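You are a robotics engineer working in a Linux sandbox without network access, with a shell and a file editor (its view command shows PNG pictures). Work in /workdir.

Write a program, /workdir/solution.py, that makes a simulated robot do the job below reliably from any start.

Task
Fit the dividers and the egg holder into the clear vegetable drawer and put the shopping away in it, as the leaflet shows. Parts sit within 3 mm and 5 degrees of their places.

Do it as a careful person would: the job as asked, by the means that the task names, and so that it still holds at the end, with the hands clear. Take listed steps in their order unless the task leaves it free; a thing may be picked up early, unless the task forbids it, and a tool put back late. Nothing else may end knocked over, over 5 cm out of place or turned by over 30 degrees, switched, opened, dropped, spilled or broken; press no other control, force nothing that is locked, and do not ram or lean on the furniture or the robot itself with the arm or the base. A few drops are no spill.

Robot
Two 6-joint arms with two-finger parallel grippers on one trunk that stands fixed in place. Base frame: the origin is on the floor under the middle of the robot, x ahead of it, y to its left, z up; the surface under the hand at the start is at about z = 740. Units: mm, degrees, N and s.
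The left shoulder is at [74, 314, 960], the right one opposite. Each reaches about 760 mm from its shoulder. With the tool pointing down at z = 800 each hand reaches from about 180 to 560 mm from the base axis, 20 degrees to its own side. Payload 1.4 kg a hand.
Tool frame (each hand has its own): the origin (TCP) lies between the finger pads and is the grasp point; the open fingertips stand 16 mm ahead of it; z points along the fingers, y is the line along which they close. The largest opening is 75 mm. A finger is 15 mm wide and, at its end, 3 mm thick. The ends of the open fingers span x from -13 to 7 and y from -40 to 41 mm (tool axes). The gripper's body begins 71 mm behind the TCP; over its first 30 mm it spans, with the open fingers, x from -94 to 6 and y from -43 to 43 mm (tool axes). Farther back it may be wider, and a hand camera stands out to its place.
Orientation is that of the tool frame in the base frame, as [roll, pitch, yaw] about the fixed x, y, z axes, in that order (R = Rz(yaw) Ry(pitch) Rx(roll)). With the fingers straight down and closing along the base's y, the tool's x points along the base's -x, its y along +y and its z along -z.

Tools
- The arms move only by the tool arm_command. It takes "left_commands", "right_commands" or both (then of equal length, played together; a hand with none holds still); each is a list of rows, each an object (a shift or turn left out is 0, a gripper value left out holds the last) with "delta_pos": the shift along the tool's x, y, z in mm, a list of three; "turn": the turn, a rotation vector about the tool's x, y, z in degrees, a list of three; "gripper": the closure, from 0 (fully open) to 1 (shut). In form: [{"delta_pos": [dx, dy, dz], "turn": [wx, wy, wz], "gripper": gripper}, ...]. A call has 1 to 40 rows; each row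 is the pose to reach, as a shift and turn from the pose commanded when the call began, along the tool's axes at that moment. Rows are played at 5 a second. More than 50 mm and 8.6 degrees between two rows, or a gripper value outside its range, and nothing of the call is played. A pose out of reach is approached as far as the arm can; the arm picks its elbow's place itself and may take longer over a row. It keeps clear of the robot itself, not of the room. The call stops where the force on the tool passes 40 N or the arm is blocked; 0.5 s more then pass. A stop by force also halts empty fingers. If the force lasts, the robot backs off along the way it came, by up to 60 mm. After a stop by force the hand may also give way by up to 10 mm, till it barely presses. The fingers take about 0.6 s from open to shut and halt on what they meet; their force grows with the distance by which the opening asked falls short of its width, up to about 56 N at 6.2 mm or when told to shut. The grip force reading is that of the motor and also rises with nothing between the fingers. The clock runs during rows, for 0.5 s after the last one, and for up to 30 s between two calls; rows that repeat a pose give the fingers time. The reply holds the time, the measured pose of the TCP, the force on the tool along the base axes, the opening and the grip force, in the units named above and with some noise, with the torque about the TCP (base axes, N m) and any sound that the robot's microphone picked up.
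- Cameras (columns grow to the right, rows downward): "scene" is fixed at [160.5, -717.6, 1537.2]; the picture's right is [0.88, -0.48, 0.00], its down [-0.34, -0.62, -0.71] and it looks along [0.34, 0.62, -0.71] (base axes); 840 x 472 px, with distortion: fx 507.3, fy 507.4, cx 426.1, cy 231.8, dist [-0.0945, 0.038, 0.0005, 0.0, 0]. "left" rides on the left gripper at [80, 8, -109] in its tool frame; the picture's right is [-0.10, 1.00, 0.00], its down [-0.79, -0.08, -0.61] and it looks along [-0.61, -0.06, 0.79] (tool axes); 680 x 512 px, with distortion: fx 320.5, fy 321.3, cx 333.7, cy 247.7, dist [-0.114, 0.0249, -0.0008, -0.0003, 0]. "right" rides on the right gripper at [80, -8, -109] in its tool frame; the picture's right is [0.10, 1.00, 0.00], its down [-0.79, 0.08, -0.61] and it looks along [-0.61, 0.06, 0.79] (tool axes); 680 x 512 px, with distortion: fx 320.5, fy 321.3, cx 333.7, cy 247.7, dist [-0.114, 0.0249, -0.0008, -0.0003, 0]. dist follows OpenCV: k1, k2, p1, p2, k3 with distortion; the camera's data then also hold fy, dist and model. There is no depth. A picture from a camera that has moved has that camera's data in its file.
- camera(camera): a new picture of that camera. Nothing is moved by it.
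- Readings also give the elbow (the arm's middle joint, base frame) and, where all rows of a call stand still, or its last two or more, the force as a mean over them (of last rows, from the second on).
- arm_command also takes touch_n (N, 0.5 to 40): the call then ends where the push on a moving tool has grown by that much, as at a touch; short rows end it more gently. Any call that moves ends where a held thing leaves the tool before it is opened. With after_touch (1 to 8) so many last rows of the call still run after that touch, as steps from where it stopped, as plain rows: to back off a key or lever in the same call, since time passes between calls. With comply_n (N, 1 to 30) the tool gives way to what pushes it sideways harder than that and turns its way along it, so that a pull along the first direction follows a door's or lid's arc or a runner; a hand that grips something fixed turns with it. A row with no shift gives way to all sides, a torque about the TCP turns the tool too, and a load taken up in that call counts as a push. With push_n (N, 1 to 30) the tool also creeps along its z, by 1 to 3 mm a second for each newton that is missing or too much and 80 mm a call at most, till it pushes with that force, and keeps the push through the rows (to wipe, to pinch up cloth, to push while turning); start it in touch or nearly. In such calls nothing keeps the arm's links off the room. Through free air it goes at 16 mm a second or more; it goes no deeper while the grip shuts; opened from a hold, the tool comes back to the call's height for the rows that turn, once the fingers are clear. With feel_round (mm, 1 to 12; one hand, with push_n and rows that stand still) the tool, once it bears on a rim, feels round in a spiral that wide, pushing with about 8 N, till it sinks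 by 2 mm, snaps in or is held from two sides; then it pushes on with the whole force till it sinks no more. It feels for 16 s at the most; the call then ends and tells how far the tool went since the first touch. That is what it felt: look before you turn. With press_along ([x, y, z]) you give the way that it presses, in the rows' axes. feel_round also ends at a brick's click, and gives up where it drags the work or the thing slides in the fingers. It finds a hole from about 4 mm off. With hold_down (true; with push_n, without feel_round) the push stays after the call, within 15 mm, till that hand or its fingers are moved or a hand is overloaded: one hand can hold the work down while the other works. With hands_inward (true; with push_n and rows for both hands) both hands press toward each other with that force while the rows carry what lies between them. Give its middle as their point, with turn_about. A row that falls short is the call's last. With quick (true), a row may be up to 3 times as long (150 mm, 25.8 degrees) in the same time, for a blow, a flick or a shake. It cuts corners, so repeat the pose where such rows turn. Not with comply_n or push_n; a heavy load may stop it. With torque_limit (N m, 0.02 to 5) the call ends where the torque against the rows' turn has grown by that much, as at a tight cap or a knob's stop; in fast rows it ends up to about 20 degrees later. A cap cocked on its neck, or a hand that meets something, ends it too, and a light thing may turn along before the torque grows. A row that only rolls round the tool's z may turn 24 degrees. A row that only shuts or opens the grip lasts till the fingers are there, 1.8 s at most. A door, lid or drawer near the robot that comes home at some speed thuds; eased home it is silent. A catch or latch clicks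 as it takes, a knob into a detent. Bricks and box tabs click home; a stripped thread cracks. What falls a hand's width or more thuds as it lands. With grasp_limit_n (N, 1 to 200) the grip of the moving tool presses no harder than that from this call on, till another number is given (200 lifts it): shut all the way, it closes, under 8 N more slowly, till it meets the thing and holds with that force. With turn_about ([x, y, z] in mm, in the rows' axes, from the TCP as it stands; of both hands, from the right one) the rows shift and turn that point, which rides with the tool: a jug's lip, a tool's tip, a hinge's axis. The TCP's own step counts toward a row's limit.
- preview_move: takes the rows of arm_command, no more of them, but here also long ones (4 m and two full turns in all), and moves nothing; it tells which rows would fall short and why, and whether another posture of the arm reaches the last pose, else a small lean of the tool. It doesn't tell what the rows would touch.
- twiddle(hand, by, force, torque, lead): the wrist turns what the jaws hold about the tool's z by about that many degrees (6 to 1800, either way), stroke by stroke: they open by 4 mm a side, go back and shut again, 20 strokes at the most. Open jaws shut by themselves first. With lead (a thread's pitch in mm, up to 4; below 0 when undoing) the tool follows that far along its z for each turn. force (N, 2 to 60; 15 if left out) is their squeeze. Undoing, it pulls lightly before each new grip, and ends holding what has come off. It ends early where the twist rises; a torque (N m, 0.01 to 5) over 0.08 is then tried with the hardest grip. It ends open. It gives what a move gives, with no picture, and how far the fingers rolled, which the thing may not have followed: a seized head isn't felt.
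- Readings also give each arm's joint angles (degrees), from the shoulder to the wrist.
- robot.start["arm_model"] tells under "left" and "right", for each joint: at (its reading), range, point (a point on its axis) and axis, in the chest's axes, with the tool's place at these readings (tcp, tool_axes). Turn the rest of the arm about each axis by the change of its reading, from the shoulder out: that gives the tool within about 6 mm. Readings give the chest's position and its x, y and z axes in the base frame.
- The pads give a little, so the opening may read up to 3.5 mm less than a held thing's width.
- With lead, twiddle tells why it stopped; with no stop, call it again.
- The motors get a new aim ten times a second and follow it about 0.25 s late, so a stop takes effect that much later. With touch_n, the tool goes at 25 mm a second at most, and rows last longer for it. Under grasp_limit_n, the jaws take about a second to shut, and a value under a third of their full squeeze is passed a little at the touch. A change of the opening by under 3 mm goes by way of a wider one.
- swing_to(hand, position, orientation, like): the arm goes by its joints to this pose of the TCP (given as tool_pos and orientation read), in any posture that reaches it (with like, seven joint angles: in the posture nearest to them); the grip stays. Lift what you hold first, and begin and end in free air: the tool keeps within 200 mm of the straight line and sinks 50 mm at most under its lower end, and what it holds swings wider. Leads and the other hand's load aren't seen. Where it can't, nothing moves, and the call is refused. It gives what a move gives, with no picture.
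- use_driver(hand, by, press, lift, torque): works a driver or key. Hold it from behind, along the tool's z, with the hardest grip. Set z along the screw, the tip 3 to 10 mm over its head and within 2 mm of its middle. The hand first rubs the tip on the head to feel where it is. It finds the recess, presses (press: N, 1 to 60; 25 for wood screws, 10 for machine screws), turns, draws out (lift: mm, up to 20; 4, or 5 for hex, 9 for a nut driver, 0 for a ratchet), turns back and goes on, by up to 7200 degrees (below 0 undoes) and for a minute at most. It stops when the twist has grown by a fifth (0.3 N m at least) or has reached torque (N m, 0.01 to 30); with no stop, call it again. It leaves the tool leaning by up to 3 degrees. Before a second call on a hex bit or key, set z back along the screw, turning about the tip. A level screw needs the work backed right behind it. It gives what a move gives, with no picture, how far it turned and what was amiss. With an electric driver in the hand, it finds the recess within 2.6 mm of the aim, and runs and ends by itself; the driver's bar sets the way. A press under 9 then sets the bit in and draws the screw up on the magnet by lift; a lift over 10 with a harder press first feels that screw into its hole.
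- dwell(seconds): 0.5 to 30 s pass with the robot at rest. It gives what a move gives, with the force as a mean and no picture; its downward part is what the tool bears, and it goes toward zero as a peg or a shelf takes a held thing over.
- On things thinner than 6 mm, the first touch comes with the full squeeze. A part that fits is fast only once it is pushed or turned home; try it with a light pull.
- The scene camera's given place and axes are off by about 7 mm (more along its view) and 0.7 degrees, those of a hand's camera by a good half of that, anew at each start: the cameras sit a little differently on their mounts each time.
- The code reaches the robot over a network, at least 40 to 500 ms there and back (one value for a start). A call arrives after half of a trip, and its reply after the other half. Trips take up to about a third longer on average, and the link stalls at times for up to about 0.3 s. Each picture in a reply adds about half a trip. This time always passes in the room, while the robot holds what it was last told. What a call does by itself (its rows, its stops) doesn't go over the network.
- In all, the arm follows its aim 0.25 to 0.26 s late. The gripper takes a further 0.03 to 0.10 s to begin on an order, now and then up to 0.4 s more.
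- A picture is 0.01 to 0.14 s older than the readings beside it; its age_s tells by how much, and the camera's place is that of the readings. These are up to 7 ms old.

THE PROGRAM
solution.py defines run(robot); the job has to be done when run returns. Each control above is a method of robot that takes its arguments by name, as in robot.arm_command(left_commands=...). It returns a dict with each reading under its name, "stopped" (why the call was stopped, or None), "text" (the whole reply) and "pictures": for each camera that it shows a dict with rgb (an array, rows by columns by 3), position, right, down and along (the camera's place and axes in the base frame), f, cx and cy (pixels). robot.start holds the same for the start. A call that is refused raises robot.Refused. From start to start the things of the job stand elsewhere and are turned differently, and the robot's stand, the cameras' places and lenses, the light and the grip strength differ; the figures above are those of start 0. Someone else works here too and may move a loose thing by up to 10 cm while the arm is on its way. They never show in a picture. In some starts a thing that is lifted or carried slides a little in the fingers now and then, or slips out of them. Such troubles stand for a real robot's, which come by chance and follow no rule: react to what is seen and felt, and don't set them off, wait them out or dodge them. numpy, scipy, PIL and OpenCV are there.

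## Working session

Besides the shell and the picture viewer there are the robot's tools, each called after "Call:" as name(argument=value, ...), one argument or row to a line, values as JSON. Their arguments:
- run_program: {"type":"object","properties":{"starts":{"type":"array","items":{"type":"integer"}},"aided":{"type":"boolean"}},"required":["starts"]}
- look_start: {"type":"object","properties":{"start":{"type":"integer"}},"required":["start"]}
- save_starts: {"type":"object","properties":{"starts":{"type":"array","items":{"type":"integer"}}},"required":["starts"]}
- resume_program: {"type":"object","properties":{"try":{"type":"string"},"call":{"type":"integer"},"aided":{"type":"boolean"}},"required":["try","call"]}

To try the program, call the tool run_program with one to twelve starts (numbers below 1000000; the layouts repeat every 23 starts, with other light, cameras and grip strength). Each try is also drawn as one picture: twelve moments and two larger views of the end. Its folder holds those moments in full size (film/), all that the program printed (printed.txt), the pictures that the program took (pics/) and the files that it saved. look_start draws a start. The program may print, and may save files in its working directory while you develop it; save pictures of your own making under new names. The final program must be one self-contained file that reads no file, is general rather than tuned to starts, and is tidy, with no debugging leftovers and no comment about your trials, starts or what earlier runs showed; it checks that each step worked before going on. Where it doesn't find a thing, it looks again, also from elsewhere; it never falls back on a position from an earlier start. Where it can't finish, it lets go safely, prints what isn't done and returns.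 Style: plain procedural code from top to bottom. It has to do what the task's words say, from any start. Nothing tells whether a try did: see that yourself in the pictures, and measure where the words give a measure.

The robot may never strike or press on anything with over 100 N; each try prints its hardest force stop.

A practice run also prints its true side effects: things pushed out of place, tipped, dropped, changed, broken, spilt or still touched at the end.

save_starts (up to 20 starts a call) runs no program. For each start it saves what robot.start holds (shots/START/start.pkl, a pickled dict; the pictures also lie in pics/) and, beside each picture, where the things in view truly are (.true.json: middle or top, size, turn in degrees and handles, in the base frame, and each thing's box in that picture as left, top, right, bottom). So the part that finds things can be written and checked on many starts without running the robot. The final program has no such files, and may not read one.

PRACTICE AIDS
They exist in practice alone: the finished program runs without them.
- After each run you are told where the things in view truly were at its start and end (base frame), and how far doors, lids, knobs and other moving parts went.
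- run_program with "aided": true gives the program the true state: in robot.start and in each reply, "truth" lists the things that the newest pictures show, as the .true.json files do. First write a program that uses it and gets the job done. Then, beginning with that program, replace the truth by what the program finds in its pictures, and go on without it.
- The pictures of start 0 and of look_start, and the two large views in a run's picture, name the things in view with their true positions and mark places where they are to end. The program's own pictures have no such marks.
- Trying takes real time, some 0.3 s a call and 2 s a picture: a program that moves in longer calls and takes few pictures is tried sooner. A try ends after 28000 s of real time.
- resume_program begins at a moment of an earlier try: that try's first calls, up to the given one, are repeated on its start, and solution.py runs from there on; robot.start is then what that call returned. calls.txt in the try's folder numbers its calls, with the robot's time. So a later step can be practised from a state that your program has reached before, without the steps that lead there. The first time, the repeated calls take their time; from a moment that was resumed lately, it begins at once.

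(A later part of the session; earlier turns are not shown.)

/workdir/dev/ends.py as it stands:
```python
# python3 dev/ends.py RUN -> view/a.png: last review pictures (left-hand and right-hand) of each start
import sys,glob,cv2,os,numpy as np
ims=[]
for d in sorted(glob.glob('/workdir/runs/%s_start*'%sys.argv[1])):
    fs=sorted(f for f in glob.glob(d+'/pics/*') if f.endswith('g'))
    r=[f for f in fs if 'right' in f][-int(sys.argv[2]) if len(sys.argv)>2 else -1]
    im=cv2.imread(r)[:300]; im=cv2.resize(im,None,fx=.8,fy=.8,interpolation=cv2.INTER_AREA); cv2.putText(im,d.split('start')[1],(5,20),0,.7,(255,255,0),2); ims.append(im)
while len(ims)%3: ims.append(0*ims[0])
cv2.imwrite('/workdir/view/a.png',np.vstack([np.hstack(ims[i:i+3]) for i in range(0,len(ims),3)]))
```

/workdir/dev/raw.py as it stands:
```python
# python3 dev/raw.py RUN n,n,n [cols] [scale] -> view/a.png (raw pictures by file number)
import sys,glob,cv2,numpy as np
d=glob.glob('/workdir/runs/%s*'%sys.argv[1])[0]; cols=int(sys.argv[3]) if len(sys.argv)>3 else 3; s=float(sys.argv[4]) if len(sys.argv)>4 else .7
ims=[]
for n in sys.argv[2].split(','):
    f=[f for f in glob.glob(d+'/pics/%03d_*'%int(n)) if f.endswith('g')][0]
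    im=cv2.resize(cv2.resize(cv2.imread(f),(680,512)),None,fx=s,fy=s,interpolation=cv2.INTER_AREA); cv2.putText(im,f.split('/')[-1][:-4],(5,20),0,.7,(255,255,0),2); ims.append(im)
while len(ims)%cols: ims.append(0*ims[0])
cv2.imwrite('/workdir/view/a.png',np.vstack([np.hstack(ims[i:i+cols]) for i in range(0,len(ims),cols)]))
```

Call:
run_program(
  starts=[209,210,211,212,213,214,215,216,217],
)

```text
start 209: the program ran to its end; ended at 1674 s after 869 calls; force stops 0; side effects: none; picture: runs/033_start209/film.png
truly, at the start (base frame, mm): vegetable drawer middle [522.0, -77.0, 782.0], turned -92.0 degrees; long divider middle [355.0, -100.0, 780.0], turned -90.0 degrees; cross divider middle [313.0, 35.0, 780.0], turned -90.0 degrees; cross divider middle [313.0, -235.0, 780.0], turned -90.0 degrees; short divider middle [313.0, -100.0, 780.0], turned -90.0 degrees; egg holder middle [425.0, 209.0, 765.0], turned -1.0 degrees; brown egg middle [552.0, 174.0, 779.0], turned -90.0 degrees; brown egg middle [400.0, 363.0, 768.0], turned 54.0 degrees; brown egg middle [585.0, 399.0, 768.0], turned -164.0 degrees; brown egg middle [695.0, 201.0, 768.0], turned 64.0 degrees; brown egg middle [694.0, 109.0, 768.0], turned 80.0 degrees; brown egg middle [508.0, 380.0, 768.0], turned 82.0 degrees; mandarin middle [738.0, -346.0, 760.0], turned -151.0 degrees; mandarin middle [733.0, -466.0, 760.0], turned 142.0 degrees; mandarin middle [500.0, -388.0, 760.0], turned 89.0 degrees; mandarin middle [575.0, -404.0, 760.0], turned -94.0 degrees
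truly, at the end (base frame, mm): vegetable drawer middle [518.0, -78.0, 782.0], turned -92.0 degrees; long divider middle [566.0, -80.0, 779.0], turned -92.0 degrees; cross divider middle [482.0, -139.0, 779.0], turned 178.0 degrees; cross divider middle [488.0, -15.0, 779.0], turned 177.0 degrees; short divider middle [603.0, -134.0, 779.0], turned 177.0 degrees; egg holder middle [492.0, 48.0, 769.0], turned 87.0 degrees; brown egg middle [537.0, 18.0, 782.0], turned -17.0 degrees; brown egg middle [447.0, 79.0, 782.0], turned -114.0 degrees; brown egg middle [493.0, 75.0, 782.0], turned 101.0 degrees; brown egg middle [491.0, 20.0, 782.0], turned -48.0 degrees; brown egg middle [444.0, 23.0, 781.0], turned -138.0 degrees; brown egg middle [540.0, 72.0, 781.0], turned 12.0 degrees; mandarin middle [453.0, -55.0, 764.0], turned -45.0 degrees; mandarin middle [525.0, -48.0, 764.0], turned -154.0 degrees; mandarin middle [443.0, -106.0, 764.0], turned -96.0 degrees; mandarin middle [517.0, -105.0, 764.0], turned -77.0 degrees
again: the long divider does not go down
again: the long divider does not go down
again: the long divider does not go down
again: the long divider does not go down
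again: there is no room to put the long divider down
again: there is no room to put the long divider down
setback with the long divider: there is no room to put the long divider down
again: the short divider does not go down
again: the short divider does not go down
everything is in its place

start 210: the program ran to its end; ended at 1120 s after 649 calls; force stops 0; side effects: none; picture: runs/033_start210/film.png
truly, at the start (base frame, mm): vegetable drawer middle [483.0, -40.0, 782.0], turned -96.0 degrees; long divider middle [302.0, -85.0, 780.0], turned -93.0 degrees; cross divider middle [267.0, 52.0, 780.0], turned -93.0 degrees; cross divider middle [253.0, -218.0, 780.0], turned -93.0 degrees; short divider middle [260.0, -83.0, 780.0], turned -93.0 degrees; egg holder middle [391.0, 335.0, 765.0], turned 0.0 degrees; brown egg middle [512.0, 215.0, 779.0], turned -86.0 degrees; brown egg middle [516.0, 455.0, 768.0], turned -122.0 degrees; brown egg middle [601.0, 429.0, 768.0], turned -114.0 degrees; brown egg middle [664.0, 268.0, 768.0], turned -64.0 degrees; brown egg middle [574.0, 285.0, 779.0], turned -86.0 degrees; brown egg middle [569.0, 351.0, 779.0], turned -86.0 degrees; mandarin middle [477.0, -460.0, 760.0], turned 173.0 degrees; mandarin middle [562.0, -384.0, 760.0], turned -30.0 degrees; mandarin middle [414.0, -310.0, 760.0], turned -156.0 degrees; mandarin middle [258.0, -350.0, 760.0], turned 106.0 degrees
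truly, at the end (base frame, mm): vegetable drawer middle [483.0, -39.0, 782.0], turned -96.0 degrees; long divider middle [532.0, -45.0, 779.0], turned -96.0 degrees; cross divider middle [444.0, -99.0, 779.0], turned 174.0 degrees; cross divider middle [457.0, 26.0, 779.0], turned 174.0 degrees; short divider middle [564.0, -99.0, 779.0], turned 175.0 degrees; egg holder middle [464.0, 89.0, 769.0], turned -97.0 degrees; brown egg middle [420.0, 122.0, 782.0], turned -53.0 degrees; brown egg middle [513.0, 111.0, 782.0], turned -113.0 degrees; brown egg middle [467.0, 118.0, 782.0], turned 137.0 degrees; brown egg middle [461.0, 63.0, 782.0], turned -169.0 degrees; brown egg middle [414.0, 68.0, 783.0], turned 173.0 degrees; brown egg middle [507.0, 57.0, 783.0], turned -127.0 degrees; mandarin middle [412.0, -59.0, 764.0], turned -23.0 degrees; mandarin middle [484.0, -71.0, 764.0], turned -43.0 degrees; mandarin middle [419.0, -6.0, 764.0], turned -102.0 degrees; mandarin middle [492.0, -19.0, 765.0], turned -97.0 degrees
everything is in its place

start 211: the program ran to its end; ended at 1079 s after 610 calls; force stops 0; side effects: none; picture: runs/033_start211/film.png
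truly, at the start (base frame, mm): vegetable drawer middle [520.0, 64.0, 782.0], turned -84.0 degrees; long divider middle [318.0, 34.0, 780.0], turned -96.0 degrees; cross divider middle [292.0, 173.0, 780.0], turned -96.0 degrees; cross divider middle [261.0, -96.0, 780.0], turned -96.0 degrees; short divider middle [276.0, 39.0, 780.0], turned -96.0 degrees; egg holder middle [390.0, 363.0, 765.0], turned -9.0 degrees; brown egg middle [425.0, 534.0, 768.0], turned 97.0 degrees; brown egg middle [502.0, 390.0, 779.0], turned -90.0 degrees; brown egg middle [617.0, 537.0, 768.0], turned 118.0 degrees; brown egg middle [568.0, 324.0, 779.0], turned -90.0 degrees; brown egg middle [642.0, 400.0, 768.0], turned -24.0 degrees; brown egg middle [642.0, 316.0, 768.0], turned 66.0 degrees; mandarin middle [548.0, -191.0, 760.0], turned -88.0 degrees; mandarin middle [607.0, -265.0, 760.0], turned 104.0 degrees; mandarin middle [490.0, -269.0, 760.0], turned -12.0 degrees; mandarin middle [720.0, -327.0, 760.0], turned -37.0 degrees
truly, at the end (base frame, mm): vegetable drawer middle [520.0, 64.0, 782.0], turned -84.0 degrees; long divider middle [567.0, 70.0, 779.0], turned -84.0 degrees; cross divider middle [495.0, -1.0, 779.0], turned -173.0 degrees; cross divider middle [480.0, 123.0, 779.0], turned 7.0 degrees; short divider middle [611.0, 23.0, 779.0], turned -174.0 degrees; egg holder middle [473.0, 185.0, 769.0], turned -84.0 degrees; brown egg middle [423.0, 207.0, 783.0], turned 150.0 degrees; brown egg middle [516.0, 216.0, 781.0], turned -69.0 degrees; brown egg middle [476.0, 158.0, 781.0], turned 21.0 degrees; brown egg middle [429.0, 153.0, 781.0], turned 171.0 degrees; brown egg middle [471.0, 210.0, 782.0], turned 44.0 degrees; brown egg middle [521.0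, 163.0, 782.0], turned 79.0 degrees; mandarin middle [459.0, 28.0, 764.0], turned 27.0 degrees; mandarin middle [454.0, 77.0, 764.0], turned -119.0 degrees; mandarin middle [528.0, 37.0, 764.0], turned 13.0 degrees; mandarin middle [519.0, 93.0, 764.0], turned -43.0 degrees
everything is in its place

start 212: the program ran to its end; ended at 1309 s after 673 calls; force stops 0; side effects: none; picture: runs/033_start212/film.png
truly, at the start (base frame, mm): vegetable drawer middle [517.0, -48.0, 782.0], turned -89.0 degrees; long divider middle [345.0, -77.0, 780.0], turned -91.0 degrees; cross divider middle [305.0, 58.0, 780.0], turned -91.0 degrees; cross divider middle [301.0, -212.0, 780.0], turned -91.0 degrees; short divider middle [303.0, -77.0, 780.0], turned -91.0 degrees; egg holder middle [437.0, 309.0, 765.0], turned 1.0 degrees; brown egg middle [565.0, 432.0, 768.0], turned -108.0 degrees; brown egg middle [548.0, 274.0, 779.0], turned -94.0 degrees; brown egg middle [425.0, 422.0, 768.0], turned 178.0 degrees; brown egg middle [609.0, 204.0, 779.0], turned -94.0 degrees; brown egg middle [614.0, 269.0, 779.0], turned -94.0 degrees; brown egg middle [707.0, 355.0, 768.0], turned 133.0 degrees; mandarin middle [421.0, -463.0, 760.0], turned -141.0 degrees; mandarin middle [613.0, -449.0, 760.0], turned 13.0 degrees; mandarin middle [520.0, -564.0, 760.0], turned -79.0 degrees; mandarin middle [353.0, -349.0, 760.0], turned -93.0 degrees
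truly, at the end (base frame, mm): vegetable drawer middle [517.0, -46.0, 782.0], turned -90.0 degrees; long divider middle [566.0, -45.0, 779.0], turned -90.0 degrees; cross divider middle [485.0, -109.0, 779.0], turned -179.0 degrees; cross divider middle [483.0, 16.0, 779.0], turned -179.0 degrees; short divider middle [605.0, -97.0, 779.0], turned 180.0 degrees; egg holder middle [485.0, 79.0, 769.0], turned -90.0 degrees; brown egg middle [530.0, 52.0, 782.0], turned -140.0 degrees; brown egg middle [532.0, 106.0, 783.0], turned -61.0 degrees; brown egg middle [438.0, 106.0, 782.0], turned -164.0 degrees; brown egg middle [485.0, 107.0, 782.0], turned -164.0 degrees; brown egg middle [438.0, 52.0, 781.0], turned 165.0 degrees; brown egg middle [484.0, 54.0, 782.0], turned 40.0 degrees; mandarin middle [456.0, -25.0, 764.0], turned -49.0 degrees; mandarin middle [522.0, -21.0, 764.0], turned 86.0 degrees; mandarin middle [521.0, -76.0, 764.0], turned -47.0 degrees; mandarin middle [453.0, -78.0, 764.0], turned 9.0 degrees
everything is in its place

start 213: the program ran to its end; ended at 1819 s after 1014 calls; force stops 0; side effects: none; picture: runs/033_start213/film.png
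truly, at the start (base frame, mm): vegetable drawer middle [533.0, -149.0, 782.0], turned -97.0 degrees; long divider middle [343.0, -134.0, 780.0], turned -87.0 degrees; cross divider middle [294.0, -1.0, 780.0], turned -87.0 degrees; cross divider middle [308.0, -271.0, 780.0], turned -87.0 degrees; short divider middle [301.0, -136.0, 780.0], turned -87.0 degrees; egg holder middle [447.0, 271.0, 765.0], turned 179.0 degrees; brown egg middle [693.0, 111.0, 768.0], turned -49.0 degrees; brown egg middle [552.0, 190.0, 779.0], turned -90.0 degrees; brown egg middle [552.0, 256.0, 779.0], turned -90.0 degrees; brown egg middle [714.0, 254.0, 768.0], turned 41.0 degrees; brown egg middle [474.0, 122.0, 768.0], turned 109.0 degrees; brown egg middle [584.0, 337.0, 768.0], turned -93.0 degrees; mandarin middle [556.0, -413.0, 760.0], turned 156.0 degrees; mandarin middle [764.0, -542.0, 760.0], turned -168.0 degrees; mandarin middle [505.0, -610.0, 760.0], turned -74.0 degrees; mandarin middle [642.0, -653.0, 760.0], turned -161.0 degrees
truly, at the end (base frame, mm): vegetable drawer middle [533.0, -149.0, 782.0], turned -97.0 degrees; long divider middle [581.0, -156.0, 779.0], turned -97.0 degrees; cross divider middle [493.0, -207.0, 779.0], turned 172.0 degrees; cross divider middle [508.0, -84.0, 779.0], turned 172.0 degrees; short divider middle [613.0, -212.0, 779.0], turned 173.0 degrees; egg holder middle [518.0, -21.0, 769.0], turned -98.0 degrees; brown egg middle [514.0, -48.0, 781.0], turned -143.0 degrees; brown egg middle [467.0, -43.0, 782.0], turned -134.0 degrees; brown egg middle [475.0, 12.0, 781.0], turned -22.0 degrees; brown egg middle [560.0, -54.0, 782.0], turned 36.0 degrees; brown egg middle [568.0, 0.0, 782.0], turned 97.0 degrees; brown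 egg middle [522.0, 7.0, 782.0], turned -168.0 degrees; mandarin middle [460.0, -172.0, 764.0], turned -23.0 degrees; mandarin middle [470.0, -115.0, 764.0], turned -46.0 degrees; mandarin middle [530.0, -179.0, 764.0], turned -42.0 degrees; mandarin middle [534.0, -128.0, 764.0], turned -64.0 degrees
again: the long divider does not go down
again: the long divider does not go down
again: the long divider does not go down
setback with the mandarin: the right arm stopped: stopped in row 12 (right hand): the held thing left the tool; the commanded pose is now the measured one
everything is in its place

start 214: the program ran to its end; ended at 1440 s after 727 calls; force stops 0; side effects: none; picture: runs/033_start214/film.png
truly, at the start (base frame, mm): vegetable drawer middle [504.0, -177.0, 782.0], turned -92.0 degrees; long divider middle [323.0, -132.0, 780.0], turned -92.0 degrees; cross divider middle [286.0, 4.0, 780.0], turned -92.0 degrees; cross divider middle [276.0, -266.0, 780.0], turned -92.0 degrees; short divider middle [281.0, -131.0, 780.0], turned -92.0 degrees; egg holder middle [381.0, 191.0, 765.0], turned 5.0 degrees; brown egg middle [502.0, 124.0, 779.0], turned -90.0 degrees; brown egg middle [502.0, 190.0, 779.0], turned -90.0 degrees; brown egg middle [551.0, 355.0, 768.0], turned 151.0 degrees; brown egg middle [568.0, 124.0, 779.0], turned -90.0 degrees; brown egg middle [636.0, 171.0, 768.0], turned -167.0 degrees; brown egg middle [425.0, 314.0, 768.0], turned 175.0 degrees; mandarin middle [478.0, -561.0, 760.0], turned -10.0 degrees; mandarin middle [704.0, -494.0, 760.0], turned -70.0 degrees; mandarin middle [275.0, -639.0, 760.0], turned 53.0 degrees; mandarin middle [500.0, -676.0, 760.0], turned -179.0 degrees
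truly, at the end (base frame, mm): vegetable drawer middle [505.0, -178.0, 782.0], turned -92.0 degrees; long divider middle [553.0, -181.0, 779.0], turned -92.0 degrees; cross divider middle [469.0, -239.0, 779.0], turned 177.0 degrees; cross divider middle [476.0, -114.0, 779.0], turned 177.0 degrees; short divider middle [590.0, -234.0, 779.0], turned 179.0 degrees; egg holder middle [477.0, -51.0, 769.0], turned 88.0 degrees; brown egg middle [522.0, -80.0, 783.0], turned -92.0 degrees; brown egg middle [431.0, -22.0, 782.0], turned -16.0 degrees; brown egg middle [428.0, -76.0, 781.0], turned 103.0 degrees; brown egg middle [478.0, -24.0, 782.0], turned -167.0 degrees; brown egg middle [477.0, -78.0, 782.0], turned 135.0 degrees; brown egg middle [525.0, -26.0, 775.0], turned 102.0 degrees; mandarin middle [440.0, -204.0, 764.0], turned -152.0 degrees; mandarin middle [506.0, -150.0, 764.0], turned -72.0 degrees; mandarin middle [506.0, -207.0, 764.0], turned 109.0 degrees; mandarin middle [439.0, -149.0, 764.0], turned -20.0 degrees
again: the long divider does not go down
setback with the egg: the left arm stopped: stopped in row 6 (left hand): the held thing left the tool; the commanded pose is now the measured one
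everything is in its place

start 215: the program ran to its end; ended at 1326 s after 713 calls; force stops 0; side effects: none; picture: runs/033_start215/film.png
truly, at the start (base frame, mm): vegetable drawer middle [519.0, 29.0, 782.0], turned -87.0 degrees; long divider middle [355.0, 50.0, 780.0], turned -90.0 degrees; cross divider middle [313.0, 185.0, 780.0], turned -90.0 degrees; cross divider middle [313.0, -85.0, 780.0], turned -90.0 degrees; short divider middle [313.0, 50.0, 780.0], turned -90.0 degrees; egg holder middle [420.0, 421.0, 765.0], turned 2.0 degrees; brown egg middle [603.0, 550.0, 768.0], turned 79.0 degrees; brown egg middle [456.0, 299.0, 768.0], turned -56.0 degrees; brown egg middle [703.0, 303.0, 768.0], turned -78.0 degrees; brown egg middle [607.0, 304.0, 779.0], turned -91.0 degrees; brown egg middle [703.0, 483.0, 768.0], turned 98.0 degrees; brown egg middle [470.0, 541.0, 768.0], turned -170.0 degrees; mandarin middle [773.0, -286.0, 760.0], turned -100.0 degrees; mandarin middle [654.0, -256.0, 760.0], turned 142.0 degrees; mandarin middle [650.0, -360.0, 760.0], turned -61.0 degrees; mandarin middle [477.0, -225.0, 760.0], turned 69.0 degrees
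truly, at the end (base frame, mm): vegetable drawer middle [519.0, 29.0, 782.0], turned -87.0 degrees; long divider middle [566.0, 32.0, 779.0], turned -87.0 degrees; cross divider middle [488.0, -34.0, 779.0], turned -177.0 degrees; cross divider middle [484.0, 90.0, 779.0], turned 3.0 degrees; short divider middle [607.0, -18.0, 779.0], turned -177.0 degrees; egg holder middle [481.0, 153.0, 769.0], turned -87.0 degrees; brown egg middle [529.0, 128.0, 782.0], turned 39.0 degrees; brown egg middle [527.0, 182.0, 783.0], turned -22.0 degrees; brown egg middle [481.0, 182.0, 782.0], turned 10.0 degrees; brown egg middle [433.0, 178.0, 781.0], turned 18.0 degrees; brown egg middle [482.0, 126.0, 781.0], turned 18.0 degrees; brown egg middle [435.0, 124.0, 783.0], turned 123.0 degrees; mandarin middle [520.0, 48.0, 764.0], turned -38.0 degrees; mandarin middle [449.0, 58.0, 764.0], turned -101.0 degrees; mandarin middle [456.0, 1.0, 764.0], turned 79.0 degrees; mandarin middle [522.0, -2.0, 764.0], turned 62.0 degrees
setback with the egg: the left arm stopped: stopped in row 7 (left hand): the held thing left the tool; the commanded pose is now the measured one
setback with the bottle: the right arm stopped: stopped in row 6 (right hand): the held thing left the tool; the commanded pose is now the measured one
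everything is in its place

start 216: the program ran to its end; ended at 1276 s after 697 calls; force stops 0; side effects: none; picture: runs/033_start216/film.png
truly, at the start (base frame, mm): vegetable drawer middle [494.0, -106.0, 782.0], turned -98.0 degrees; long divider middle [286.0, -78.0, 780.0], turned -88.0 degrees; cross divider middle [240.0, 55.0, 780.0], turned -88.0 degrees; cross divider middle [247.0, -215.0, 780.0], turned -88.0 degrees; short divider middle [244.0, -80.0, 780.0], turned -88.0 degrees; egg holder middle [383.0, 238.0, 765.0], turned -6.0 degrees; brown egg middle [495.0, 174.0, 779.0], turned -89.0 degrees; brown egg middle [413.0, 387.0, 768.0], turned -115.0 degrees; brown egg middle [493.0, 306.0, 779.0], turned -89.0 degrees; brown egg middle [666.0, 223.0, 768.0], turned 118.0 degrees; brown egg middle [619.0, 388.0, 768.0], turned -39.0 degrees; brown egg middle [524.0, 393.0, 768.0], turned 172.0 degrees; mandarin middle [644.0, -358.0, 760.0], turned -96.0 degrees; mandarin middle [698.0, -456.0, 760.0], turned -54.0 degrees; mandarin middle [572.0, -605.0, 760.0], turned -31.0 degrees; mandarin middle [556.0, -438.0, 760.0], turned -144.0 degrees
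truly, at the end (base frame, mm): vegetable drawer middle [494.0, -105.0, 782.0], turned -98.0 degrees; long divider middle [541.0, -113.0, 779.0], turned -98.0 degrees; cross divider middle [454.0, -162.0, 779.0], turned 172.0 degrees; cross divider middle [470.0, -38.0, 779.0], turned 172.0 degrees; short divider middle [570.0, -170.0, 779.0], turned 173.0 degrees; egg holder middle [480.0, 23.0, 769.0], turned 82.0 degrees; brown egg middle [430.0, 2.0, 783.0], turned -158.0 degrees; brown egg middle [437.0, 56.0, 782.0], turned -77.0 degrees; brown egg middle [523.0, -11.0, 781.0], turned -113.0 degrees; brown egg middle [529.0, 42.0, 782.0], turned -57.0 degrees; brown egg middle [477.0, -4.0, 782.0], turned -142.0 degrees; brown egg middle [483.0, 50.0, 781.0], turned 67.0 degrees; mandarin middle [493.0, -129.0, 764.0], turned -166.0 degrees; mandarin middle [431.0, -69.0, 764.0], turned 87.0 degrees; mandarin middle [502.0, -78.0, 764.0], turned 51.0 degrees; mandarin middle [429.0, -124.0, 764.0], turned 47.0 degrees
setback with the egg: the egg 4 is not where it was
setback with the radish: the right arm stopped: stopped in row 8 (right hand): the held thing left the tool; the commanded pose is now the measured one
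again: the radish 1 does not go down
everything is in its place

start 217: the program ran to its end; ended at 1021 s after 589 calls; force stops 0; side effects: none; picture: runs/033_start217/film.png
truly, at the start (base frame, mm): vegetable drawer middle [470.0, -119.0, 782.0], turned -88.0 degrees; long divider middle [281.0, -100.0, 780.0], turned -90.0 degrees; cross divider middle [240.0, 35.0, 780.0], turned -90.0 degrees; cross divider middle [238.0, -235.0, 780.0], turned -90.0 degrees; short divider middle [239.0, -100.0, 780.0], turned -90.0 degrees; egg holder middle [382.0, 258.0, 765.0], turned -177.0 degrees; brown egg middle [502.0, 174.0, 779.0], turned -90.0 degrees; brown egg middle [502.0, 240.0, 779.0], turned -90.0 degrees; brown egg middle [432.0, 137.0, 768.0], turned -76.0 degrees; brown egg middle [667.0, 308.0, 768.0], turned 120.0 degrees; brown egg middle [434.0, 385.0, 768.0], turned -99.0 degrees; brown egg middle [646.0, 205.0, 768.0], turned 175.0 degrees; mandarin middle [685.0, -480.0, 760.0], turned -35.0 degrees; mandarin middle [592.0, -417.0, 760.0], turned -81.0 degrees; mandarin middle [456.0, -373.0, 760.0], turned 83.0 degrees; mandarin middle [286.0, -589.0, 760.0], turned 137.0 degrees
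truly, at the end (base frame, mm): vegetable drawer middle [470.0, -118.0, 782.0], turned -88.0 degrees; long divider middle [518.0, -117.0, 779.0], turned -88.0 degrees; cross divider middle [441.0, -182.0, 779.0], turned -178.0 degrees; cross divider middle [437.0, -57.0, 779.0], turned -178.0 degrees; short divider middle [558.0, -168.0, 779.0], turned -179.0 degrees; egg holder middle [434.0, 5.0, 769.0], turned -90.0 degrees; brown egg middle [387.0, -23.0, 781.0], turned -165.0 degrees; brown egg middle [481.0, -22.0, 781.0], turned -105.0 degrees; brown egg middle [387.0, 31.0, 783.0], turned 36.0 degrees; brown egg middle [434.0, -22.0, 783.0], turned 31.0 degrees; brown egg middle [480.0, 31.0, 783.0], turned -58.0 degrees; brown egg middle [434.0, 32.0, 782.0], turned 142.0 degrees; mandarin middle [476.0, -94.0, 764.0], turned 48.0 degrees; mandarin middle [409.0, -147.0, 764.0], turned 110.0 degrees; mandarin middle [399.0, -93.0, 764.0], turned 144.0 degrees; mandarin middle [473.0, -149.0, 764.0], turned -151.0 degrees
everything is in its place
```

```bash
cd /workdir; python3 dev/ends.py 033; cp view/a.png view/b.png; ls runs/033_start214/pics | grep -v json | tail -8 | tr '\n' ' '; ls runs/033_start214 runs/033_start214/film
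```

```text
748_right.png 755_right.png 757_right.png 762_right.png 771_left.png 774_left.png 780_right.png 783_right.png runs/033_start214:
calls.txt
film
film.png
pics
printed.txt
solution.py

runs/033_start214/film:
00_0s.png
01_39s.png
02_82s.png
03_176s.png
04_246s.png
05_350s.png
06_489s.png
07_684s.png
08_902s.png
09_1109s.png
10_1296s.png
11_1440s.png
```

View /workdir/view/b.png

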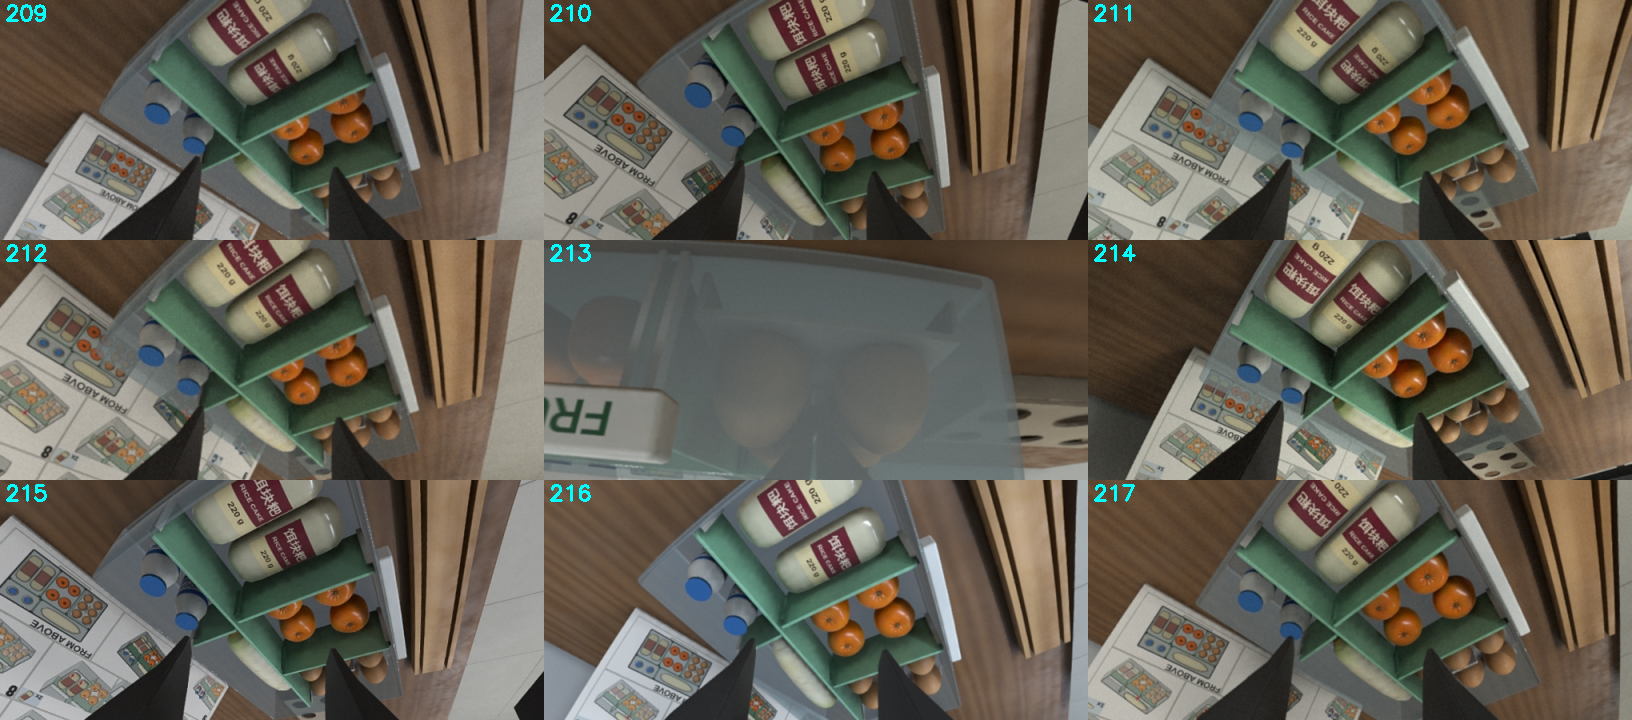

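```bash
cd /workdir && ls runs/033_start213/pics | grep -v json | tail -12 | tr '\n' ' '; python3 - <<'EOF'
import cv2,glob,numpy as np
f=sorted(glob.glob('/workdir/runs/033_start213/pics/*g'),key=lambda f:int(f.split('/')[-1].split('_')[0]))
print([x.split('/')[-1] for x in f[-8:]])
a=[cv2.imread(x) for x in f[-3:-1]]
g=['/workdir/runs/033_start214/pics/%s.png'%n for n in ('771_left','774_left')]
b=[cv2.imread(x) for x in g]
cv2.imwrite('/workdir/view/a.png',np.vstack([np.hstack(a),np.hstack(b)]))
EOF
```

```text
958_right.png 965_right.png 967_right.png 969_right.png 971_right.png 976_right.png 981_right.png 983_right.png 990_right.png 992_right.png 995_right.png 997_right.png ['1043_right.png', '1045_right.png', '1047_right.png', '1052_right.png', '1062_left.png', '1065_left.png', '1070_right.png', '1073_right.png']
```

View /workdir/view/a.png

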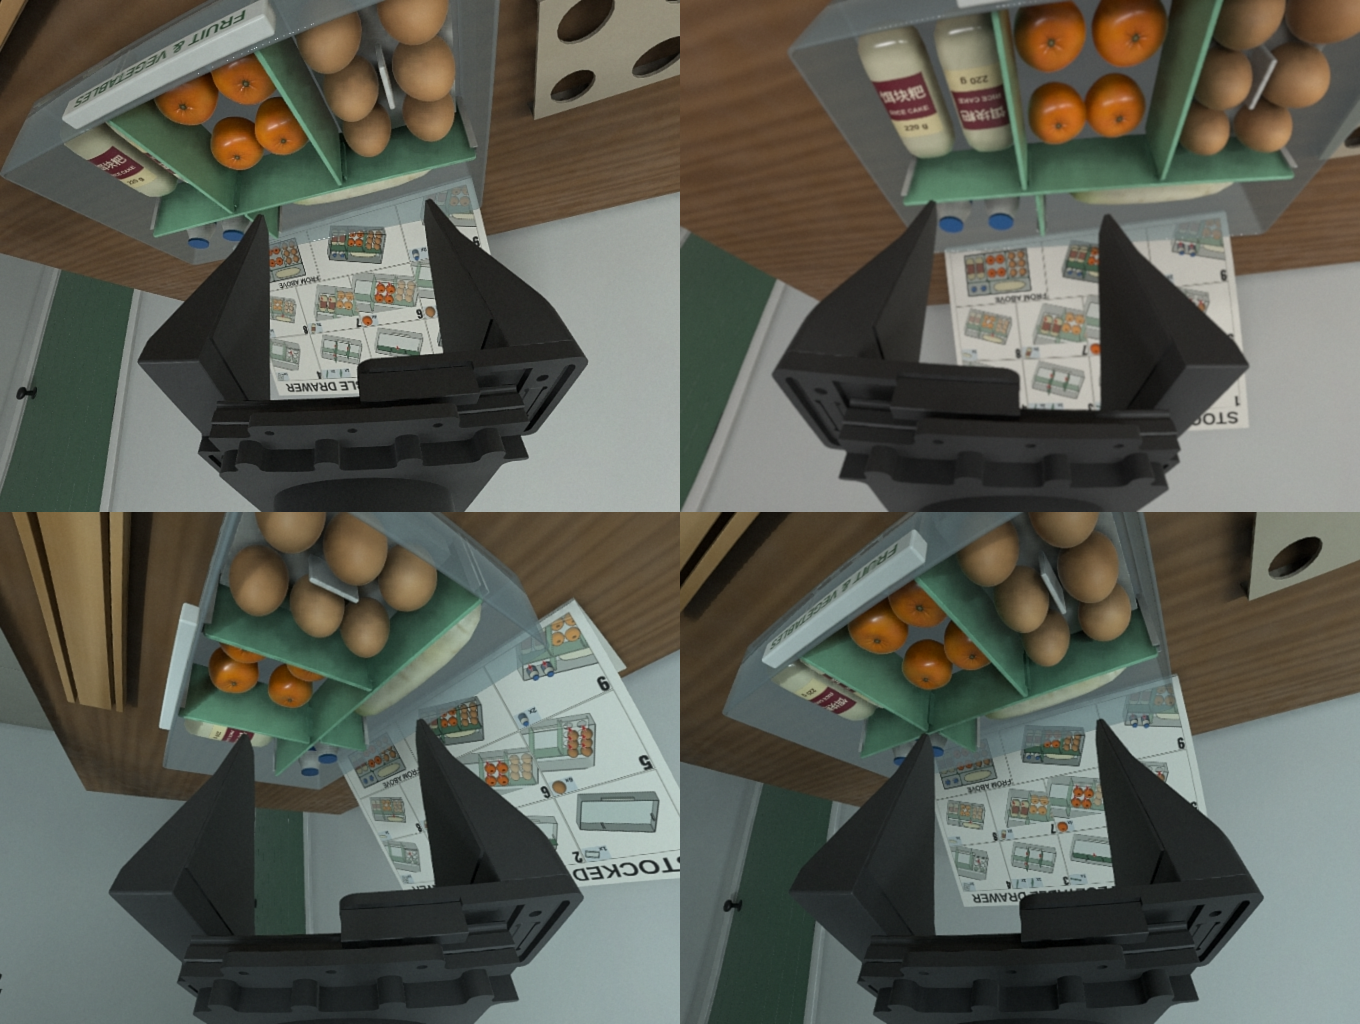

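```bash
cd /workdir && sed -i 's/fs=sorted(f for f in glob.glob(d+.\/pics\/\*.) if f.endswith(.g.))/fs=sorted((f for f in glob.glob(d+"\/pics\/*") if f.endswith("g")),key=lambda f:int(os.path.basename(f).split("_")[0]))/' dev/ends.py; ls runs/033_start209/pics | grep -v json | sed -n 20,100p | tr '\n' ' '; echo;  ls runs/033_start213/pics | grep -v json | sort -n | sed -n 20,60p | tr '\n' ' '
```

```text
070_left.png 072_left.png 084_left.png 086_left.png 088_left.png 098_left.png 101_left.png 105_left.png 107_left.png 110_left.png 117_left.png 120_left.png 122_left.png 124_left.png 133_left.png 136_left.png 142_right.png 144_right.png 155_right.png 156_left.png 158_left.png 160_left.png 162_left.png 164_left.png 168_left.png 170_left.png 174_left.png 179_right.png 180_left.png 183_left.png 187_left.png 190_right.png 191_left.png 196_left.png 199_right.png 200_left.png 202_left.png 206_left.png 210_left.png 214_left.png 225_right.png 226_left.png 229_left.png 232_left.png 234_left.png 236_left.png 240_left.png 247_right.png 249_right.png 259_right.png 260_left.png 262_left.png 264_left.png 266_left.png 268_left.png 270_left.png 272_left.png 275_left.png 279_left.png 284_right.png 287_right.png 298_right.png 299_left.png 301_left.png 303_left.png 305_left.png 309_left.png 313_right.png 314_left.png 317_left.png 320_left.png 324_left.png 328_right.png 329_left.png 333_left.png 336_left.png 338_left.png 341_left.png 343_left.png 345_left.png 349_left.png 
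072_right.png 074_right.png 086_right.png 087_left.png 090_left.png 093_left.png 097_left.png 101_left.png 103_left.png 107_left.png 112_right.png 113_left.png 117_left.png 121_left.png 125_left.png 130_left.png 134_right.png 135_left.png 139_left.png 141_left.png 145_left.png 149_right.png 150_left.png 152_left.png 154_left.png 157_left.png 159_left.png 162_left.png 166_left.png 172_right.png 174_right.png 186_right.png 187_left.png 189_left.png 191_left.png 193_left.png 195_left.png 200_left.png 209_right.png 211_right.png 222_right.png 
```

```bash
cd /workdir && sed -n 1,235p dev/src/20_shapes.py
```

```text
# ---------------------------------------------------------------- what the things look like
# A thing's frame lies in the middle of its underside, x along its length and z up.
# The drawer's x points away from its handle.

TABLE_Z = 740.0

# Ranges of log brightness, red against blue, and green, each relative to the table's wood.
COLOURS = {
    'clear': [(-0.3, 1.0), (-0.75, -0.3), (-0.08, 0.08)],
    'green': [(-0.4, 1.2), (-0.8, -0.25), (0.13, 0.45)],
    'white': [(0.3, 1.6), (-0.75, -0.4), (-0.08, 0.06)],
    'paper': [(0.4, 1.7), (-0.7, -0.3), (-0.05, 0.08)],
    'shell': [(-0.3, 0.9), (-0.12, 0.3), (-0.05, 0.07)],
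    'lit shell': [(0.3, 0.9), (-0.12, 0.25), (-0.05, 0.07)],
    'orange': [(-0.6, 0.9), (0.55, 2.8), (0.0, 0.9)],
    'peel': [(-1.0, 0.9), (0.2, 2.8), (-0.2, 0.9)],
    'cream': [(0.0, 1.6), (-0.55, -0.12), (-0.02, 0.2)],
    'pale': [(0.55, 1.6), (-0.55, -0.2), (0.0, 0.1)],
    'leaf': [(0.2, 1.4), (-0.35, 0.1), (0.11, 0.3)],
    'pulp': [(-0.2, 0.85), (-0.45, -0.15), (-0.04, 0.06)],
    'blue': [(-0.5, 0.8), (-2.0, -0.9), (-0.15, 0.12)],
    'bottle': [(-0.5, 1.5), (-2.0, -0.3), (-0.15, 0.12)],
    'label': [(-0.4, 0.9), (-0.45, 0.2), (-0.7, -0.12)],
    'wrapper': [(-0.4, 1.6), (-0.55, 0.2), (-0.7, 0.2)],
    'dark': [(-2.0, -0.15), (-0.8, -0.1), (-0.12, 0.06)],
}
COLOUR = {name: k for k, name in enumerate(COLOURS)}
COLOUR_RANGE = np.array(list(COLOURS.values()), np.float32)
COLOUR_SOFT = np.array([0.2, 0.08, 0.035], np.float32)


def edge_rows(points, first, second, colour, one_sided=False, radius=0.0):
    """Edge samples: the point, the normals of the two faces that meet there, the colour, whether
    the edge counts only while its first face is turned to the camera, and how it is rounded."""
    points, first, second = (a.reshape(-1, 3) for a in np.broadcast_arrays(points, first, second))
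    return np.c_[points - radius * (first + second), first, second,
                 np.tile([COLOUR[colour], one_sided, radius], (len(points), 1))]


def box_edges(half, centre, colour, radii=(0, 0, 0), keep=lambda first, second: True, one_sided=False):
    """Edges of a box. radii: of its lower, upright and upper edges; keep chooses by the faces' normals."""
    half, faces, rows = np.array(half, float), [Y, -Y, X, -X, Z, -Z], []
    for k, first in enumerate(faces):
        for second in faces[k // 2 * 2 + 2:]:
            if keep(first, second):
                along = np.cross(first, second) * half
                count = int(np.ceil(norm(along) / 1.7))
                steps = (np.arange(count)[:, None] + 0.5) / count * 2 - 1
                points = centre + (first + second) * half + steps * along
                rows.append(edge_rows(points, first, second, colour, one_sided, radii[int(second[2]) + 1]))
    return np.vstack(rows)


def skin_edges(rings, colour):
    """Edges of a mesh given as a stack of rings that run anticlockwise about the stack's way."""
    beside = np.roll(rings, -1, 1)
    face = unit(np.cross(beside[1:] - rings[:-1], rings[1:] - beside[:-1]))
    return np.vstack([edge_rows((rings[1:] + rings[:-1]) / 2, np.roll(face, 1, 1), face, colour),
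                      edge_rows((rings + beside)[1:-1] / 2, face[:-1], face[1:], colour)])


def lathe(profile, count=28, squareness=2.0):
    """Rings about z from a profile of (radius, z), with long stretches divided."""
    profile = np.array(profile, float)
    parts = [np.linspace(a, b, int(abs(b[1] - a[1]) / 5) + 1, endpoint=False)
             for a, b in zip(profile, profile[1:])]
    radius, z = np.vstack(parts + [profile[-1]]).T
    angle = np.arange(count) * 2 * np.pi / count
    ring = np.c_[np.cos(angle), np.sin(angle)]
    ring /= (abs(ring) ** squareness).sum(1, keepdims=True) ** (1 / squareness)
    return np.dstack([radius[:, None, None] * ring, np.tile(z[:, None], count)])


def oval(radius, half_height, squareness, taper=0.0):
    """Profile of a superellipse that stands on z = 0 and narrows upward by taper."""
    angle = np.linspace(-np.pi / 2, np.pi / 2, 19)
    out, up = np.cos(angle), np.sin(angle)
    scale = (abs(out) ** squareness + abs(up) ** squareness) ** (-1 / squareness)
    return np.c_[radius * out * scale * (1 - taper * up * scale), half_height * (1 + up * scale)]


def tray_edges(half_length, half_width, top, sheet, holes, hole_radius, colour):
    """A sheet with round holes that stands on a leg along each long side."""
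    rows = [box_edges((half_length, half_width, sheet / 2), (0, 0, top - sheet / 2), colour,
                      keep=lambda first, second: second[2] > 0 or first[1] == 0),
            box_edges((half_length, half_width, top / 2), (0, 0, top / 2), colour,
                      keep=lambda first, second: second[2] <= 0 and first[1] != 0, one_sided=True)]
    ring = spin(Z, np.arange(0, 360, 12.0))[:, :3, 0]
    for x, y in holes:
        rows.append(edge_rows((x, y, top) + hole_radius * ring, Z, -ring, colour))
        rows.append(edge_rows((x, y, top - sheet) + hole_radius * ring, -Z, -ring, colour))
    return np.vstack(rows)


def solid(half, centre, corner=0.0, rounding=0.0):
    """A box with rounded corners (seen from above) and rounded top and bottom edges."""
    return [*centre, *half, corner, rounding]


def solid_distance(solids, points):
    """Signed distance from points, given relative to each solid's middle."""
    corner, rounding = solids[..., 6], solids[..., 7]
    beyond = abs(points) - solids[..., 3:6]

    def rounded(a, b, radius):
        a, b = a + radius, b + radius
        return np.hypot(np.maximum(a, 0), np.maximum(b, 0)) + np.minimum(np.maximum(a, b), 0) - radius

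    return rounded(rounded(beyond[..., 0], beyond[..., 1], corner), beyond[..., 2], rounding)


def kind_of(edges, solids, spots, period=0, rough=0.2):
    """spots: points on it with the colour that they show, the first one on its z axis.
    period: the turn about z after which it looks the same (0: it is round).
    rough: how far its true outline may lie from the edges."""
    edges, solids = np.vstack(edges), np.array(solids, float)
    spots = np.array([(*point, COLOUR[colour]) for point, colour in spots], float)
    around = solids[0, :2] + (solids[0, 3:5] + 15) * np.delete(np.stack(grid([-1, 0, 1], [-1, 0, 1]), -1), 4, 0)
    return dict(edges=edges, solids=solids, period=period, rough=rough, size=norm(edges[:, :2]).max(), spots=spots,
                around=np.c_[around, np.tile(spots[0, 2:], (8, 1))])


def divider_kind(length, ribs=()):
    """A plate whose ends draw in toward its lower edge."""
    edges = box_edges((length / 2 - 0.4, 2, 34.6), (0, 0, 35), 'green')
    edges[:, 0] *= 1 - np.interp(edges[:, 2], [0, 17], [6 / length, 0])
    solids = [solid((length / 2, 2, 35), (0, 0, 35))] + [solid((5.6, 3, 30), (x, 5 * side, 30)) for x, side in ribs]
    spots = [((x * length, 0, 55), 'green') for x in (0, -0.4, -0.2, 0.2, 0.4)]
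    return kind_of([edges], solids, spots, 360 if ribs else 180)


def drawer_kind():
    handle = ((5.6, 79.4, 8.6), (-126, 0, 73.8))
    edges = [box_edges((119.7, 190, 42.2), (0, 0, 42.2), 'clear', (2.2, 5.4, 0)), box_edges(*handle, 'white', (0.5, 0.5, 0.5))]
    solids = [solid((120, 190, 1.5), (0, 0, 1.5)), solid(*handle)]
    for side in (1, -1):
        solids += [solid((1.5, 190, 42.5), (118.5 * side, 0, 42.5)), solid((120, 1.5, 42.5), (0, 188.5 * side, 42.5)),
                   solid((5.6, 3, 33.5), (LONG_SLOT, 184 * side, 33.5)),
                   solid((3, 5.6, 33.5), (-114, CROSS_SLOT * side, 33.5))]
    solids.append(solid((3, 5.6, 33.5), (114, SHORT_SLOT, 33.5)))
    spots = [((x, y, 20), 'clear') for x, y in zip(*grid([0, -100, 100], [0, -165, 165]))]
    return kind_of(edges, solids, spots, 360)


def holder_kind():
    tab = ((19.5, 1.7, 14), (0, 0, 35.3))
    edges = [tray_edges(71.2, 53, 21.5, 0.8, HOLDER_HOLES, 18, 'white'),
             box_edges(*tab, 'white', keep=lambda first, second: second[2] >= 0)]
    spots = [((x, y, 22), 'white') for x, y in zip(*grid([0, -64, -30, 30, 64], [0]))]
    spots += [((x, y, 22), 'white') for x, y in zip(*grid([-23, 23], [-45, 45]))]
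    return kind_of(edges, [solid((71, 53, 11), (0, 0, 11)), solid(*tab)], spots, 180)


def carton_kind():
    spots = [((x, y, 22), 'pulp') for x, y in [(0, 0), *zip(*grid([-90, -33, 33, 90], [-54, 0, 54]))]]
    return kind_of([tray_edges(98.1, 62, 21.2, 1.3, CARTON_HOLES, 18.1, 'pulp')], [solid((98, 62, 11), (0, 0, 11))], spots, 180)


def leaflet_kind():
    """A board that leans back from its lower edge, which is the frame's y axis."""
    tipped = spin(Y, 30.0)
    edges = box_edges((1, 210, 150), (1, 0, 155), 'paper')
    edges = edges[edges[:, 2] < 160]
    edges[:, :9] = (edges[:, :9].reshape(-1, 3) @ tipped[:3, :3].T).reshape(-1, 9)
    steps = [solid((12, 210, 13), tipped[:3, 2] * up + 8 * X) for up in span(13, 340, 28)]
    spots = [(tipped[:3, 2] * up + y * Y, 'paper') for y, up in zip(*grid([0, -203, 203], [6, 90]))]
    return kind_of([edges], [solid((95, 210, 2), (95, 0, 2))] + steps, spots, 360)


def round_kind(profile, colour, solids, spots, rough):
    return kind_of([skin_edges(lathe(profile), colour)], solids, spots, 0, rough)


def lying(rings, height):
    """Rings about z laid along x at a height."""
    return rings[..., [2, 0, 1]] + height * Z


LONG_SLOT, SHORT_SLOT, CROSS_SLOT = 42.0, -51.0, 62.5
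HOLDER_HOLES = list(zip(*grid([-47, 0, 47], [-27, 27])))
CARTON_HOLES = list(zip(*grid([-66, 0, 66], [-33, 33])))
BOTTLE = [(0, 0), (14, 0), (19.2, 3), (19.2, 47.6), (13, 63.5), (13, 69)]
CAP = [(13, 68), (13, 72.3), (0, 72.3)]
RADISH = [(0, -89.2), (12.3, -86.3), (18.3, -74.8), (23.7, -50), (25.8, -19), (26.2, 14), (25.1, 48), (22.5, 69),
          (17.9, 80.6), (7.6, 84.4), (6.6, 89.2), (0, 89.2)]
CAKE = [(0, -61.9), (11.9, -61.4), (19, -57.4), (24.2, -48), (25, -30), (25, 30), (24.2, 48), (19, 57.4), (11.9, 61.4), (0, 61.9)]
RACK_FLOOR = 4.5
RACK_PLACES = {'long divider': (0, 0), 'short divider': (0, 42), 'cross divider 1': (135, 42), 'cross divider 2': (-135, 42)}

KINDS = {
    'drawer': drawer_kind(),
    'long divider': divider_kind(370, [(CROSS_SLOT, 1), (-CROSS_SLOT, 1), (SHORT_SLOT, -1)]),
    'short divider': divider_kind(69),
    'cross divider': divider_kind(153),
    'egg holder': holder_kind(),
    'carton': carton_kind(),
    'leaflet': leaflet_kind(),
    'egg': round_kind(oval(21.1, 26.4, 2.13, 0.165) + (0, 1.6), 'shell',
                      [solid((21.5, 21.5, 23.5), (0, 0, 24), 21.5, 21.5), solid((17, 17, 17), (0, 0, 38), 17, 17)],
                      [((0, 0, 36), 'lit shell'), ((0, 0, 46), 'lit shell')], 0.3),
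    'mandarin': round_kind(oval(25.7, 18.5, 3.3, 0.03) + (0, 2.1), 'peel', [solid((26.3, 26.3, 20), (0, 0, 20), 26.3, 14)],
                           [((x, y, 25), 'orange') for x, y in [(0, 0), *zip(*grid([-12, 12], [-12, 12]))]], 0.9),
    'bottle': kind_of([skin_edges(lathe(BOTTLE), 'bottle'), skin_edges(lathe(CAP), 'bottle')],
                      [solid((19.5, 19.5, 26), (0, 0, 26), 19.5, 2), solid((14, 14, 10), (0, 0, 62), 14, 1)],
                      [((0, 0, 72), 'blue'), ((0, 0, 55), 'bottle'), ((0, 0, 30), 'bottle')]),
    'rice cake': kind_of([skin_edges(lying(lathe(CAKE, 28, 3.2) * (1, 0.68, 1), 18.6), 'cream')],
                         [solid((62, 25, 18), (0, 0, 18), 18, 12)],
                         [((0, 0, 26), 'wrapper')] + [((x, y, 26), 'pale') for x, y in zip(*grid([-44, 44], [-8, 8]))]
                         + [((x, y, 34), 'label') for x, y in zip(*grid([-6, 6], [-12, 12]))], 180, 0.6),
    'radish': kind_of([skin_edges(lying(lathe(RADISH), 24.8), 'cream')], [solid((90, 26, 25), (0, 0, 25), 25, 25)],
                      [((x, 0, 30), 'pale') for x in (0, -70, -35, 30)] + [((72, 0, 30), 'leaf')], 360, 0.8),
}
# What can topple: how high its middle then lies, and by how much it may be tipped.
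TOPPLES = {'egg': (22.5, [30, 60, 88]), 'bottle': (19.2, [90])}


def sort_of(name):
    """Things of one kind are told apart by a number after its name."""
    return name.rstrip(' 123456')


def middle_of(name):
    """The middle of a thing's body in its own frame, as a shift."""
    return shift(*KINDS[sort_of(name)]['solids'][0, :3])


def toppled(name, tilt, yaw):
    """A thing tipped over toward a heading, in the frame of the place under its middle."""
    return shift(0, 0, TOPPLES[sort_of(name)][0]) @ spin(Z, yaw) @ spin(Y, tilt) @ inverse(middle_of(name))


def rack_kind():
    """The rack is known by the dividers that stand in it; its frame lies under the long one."""
    edges, spots = [], []
    for name, (x, y) in RACK_PLACES.items():
```

```bash
cd /workdir && python3 dev/raw.py 033_start209 70,72,84,86,88,98,101,105,107,110,117,120 4 0.62
```

```text
(no output)
```

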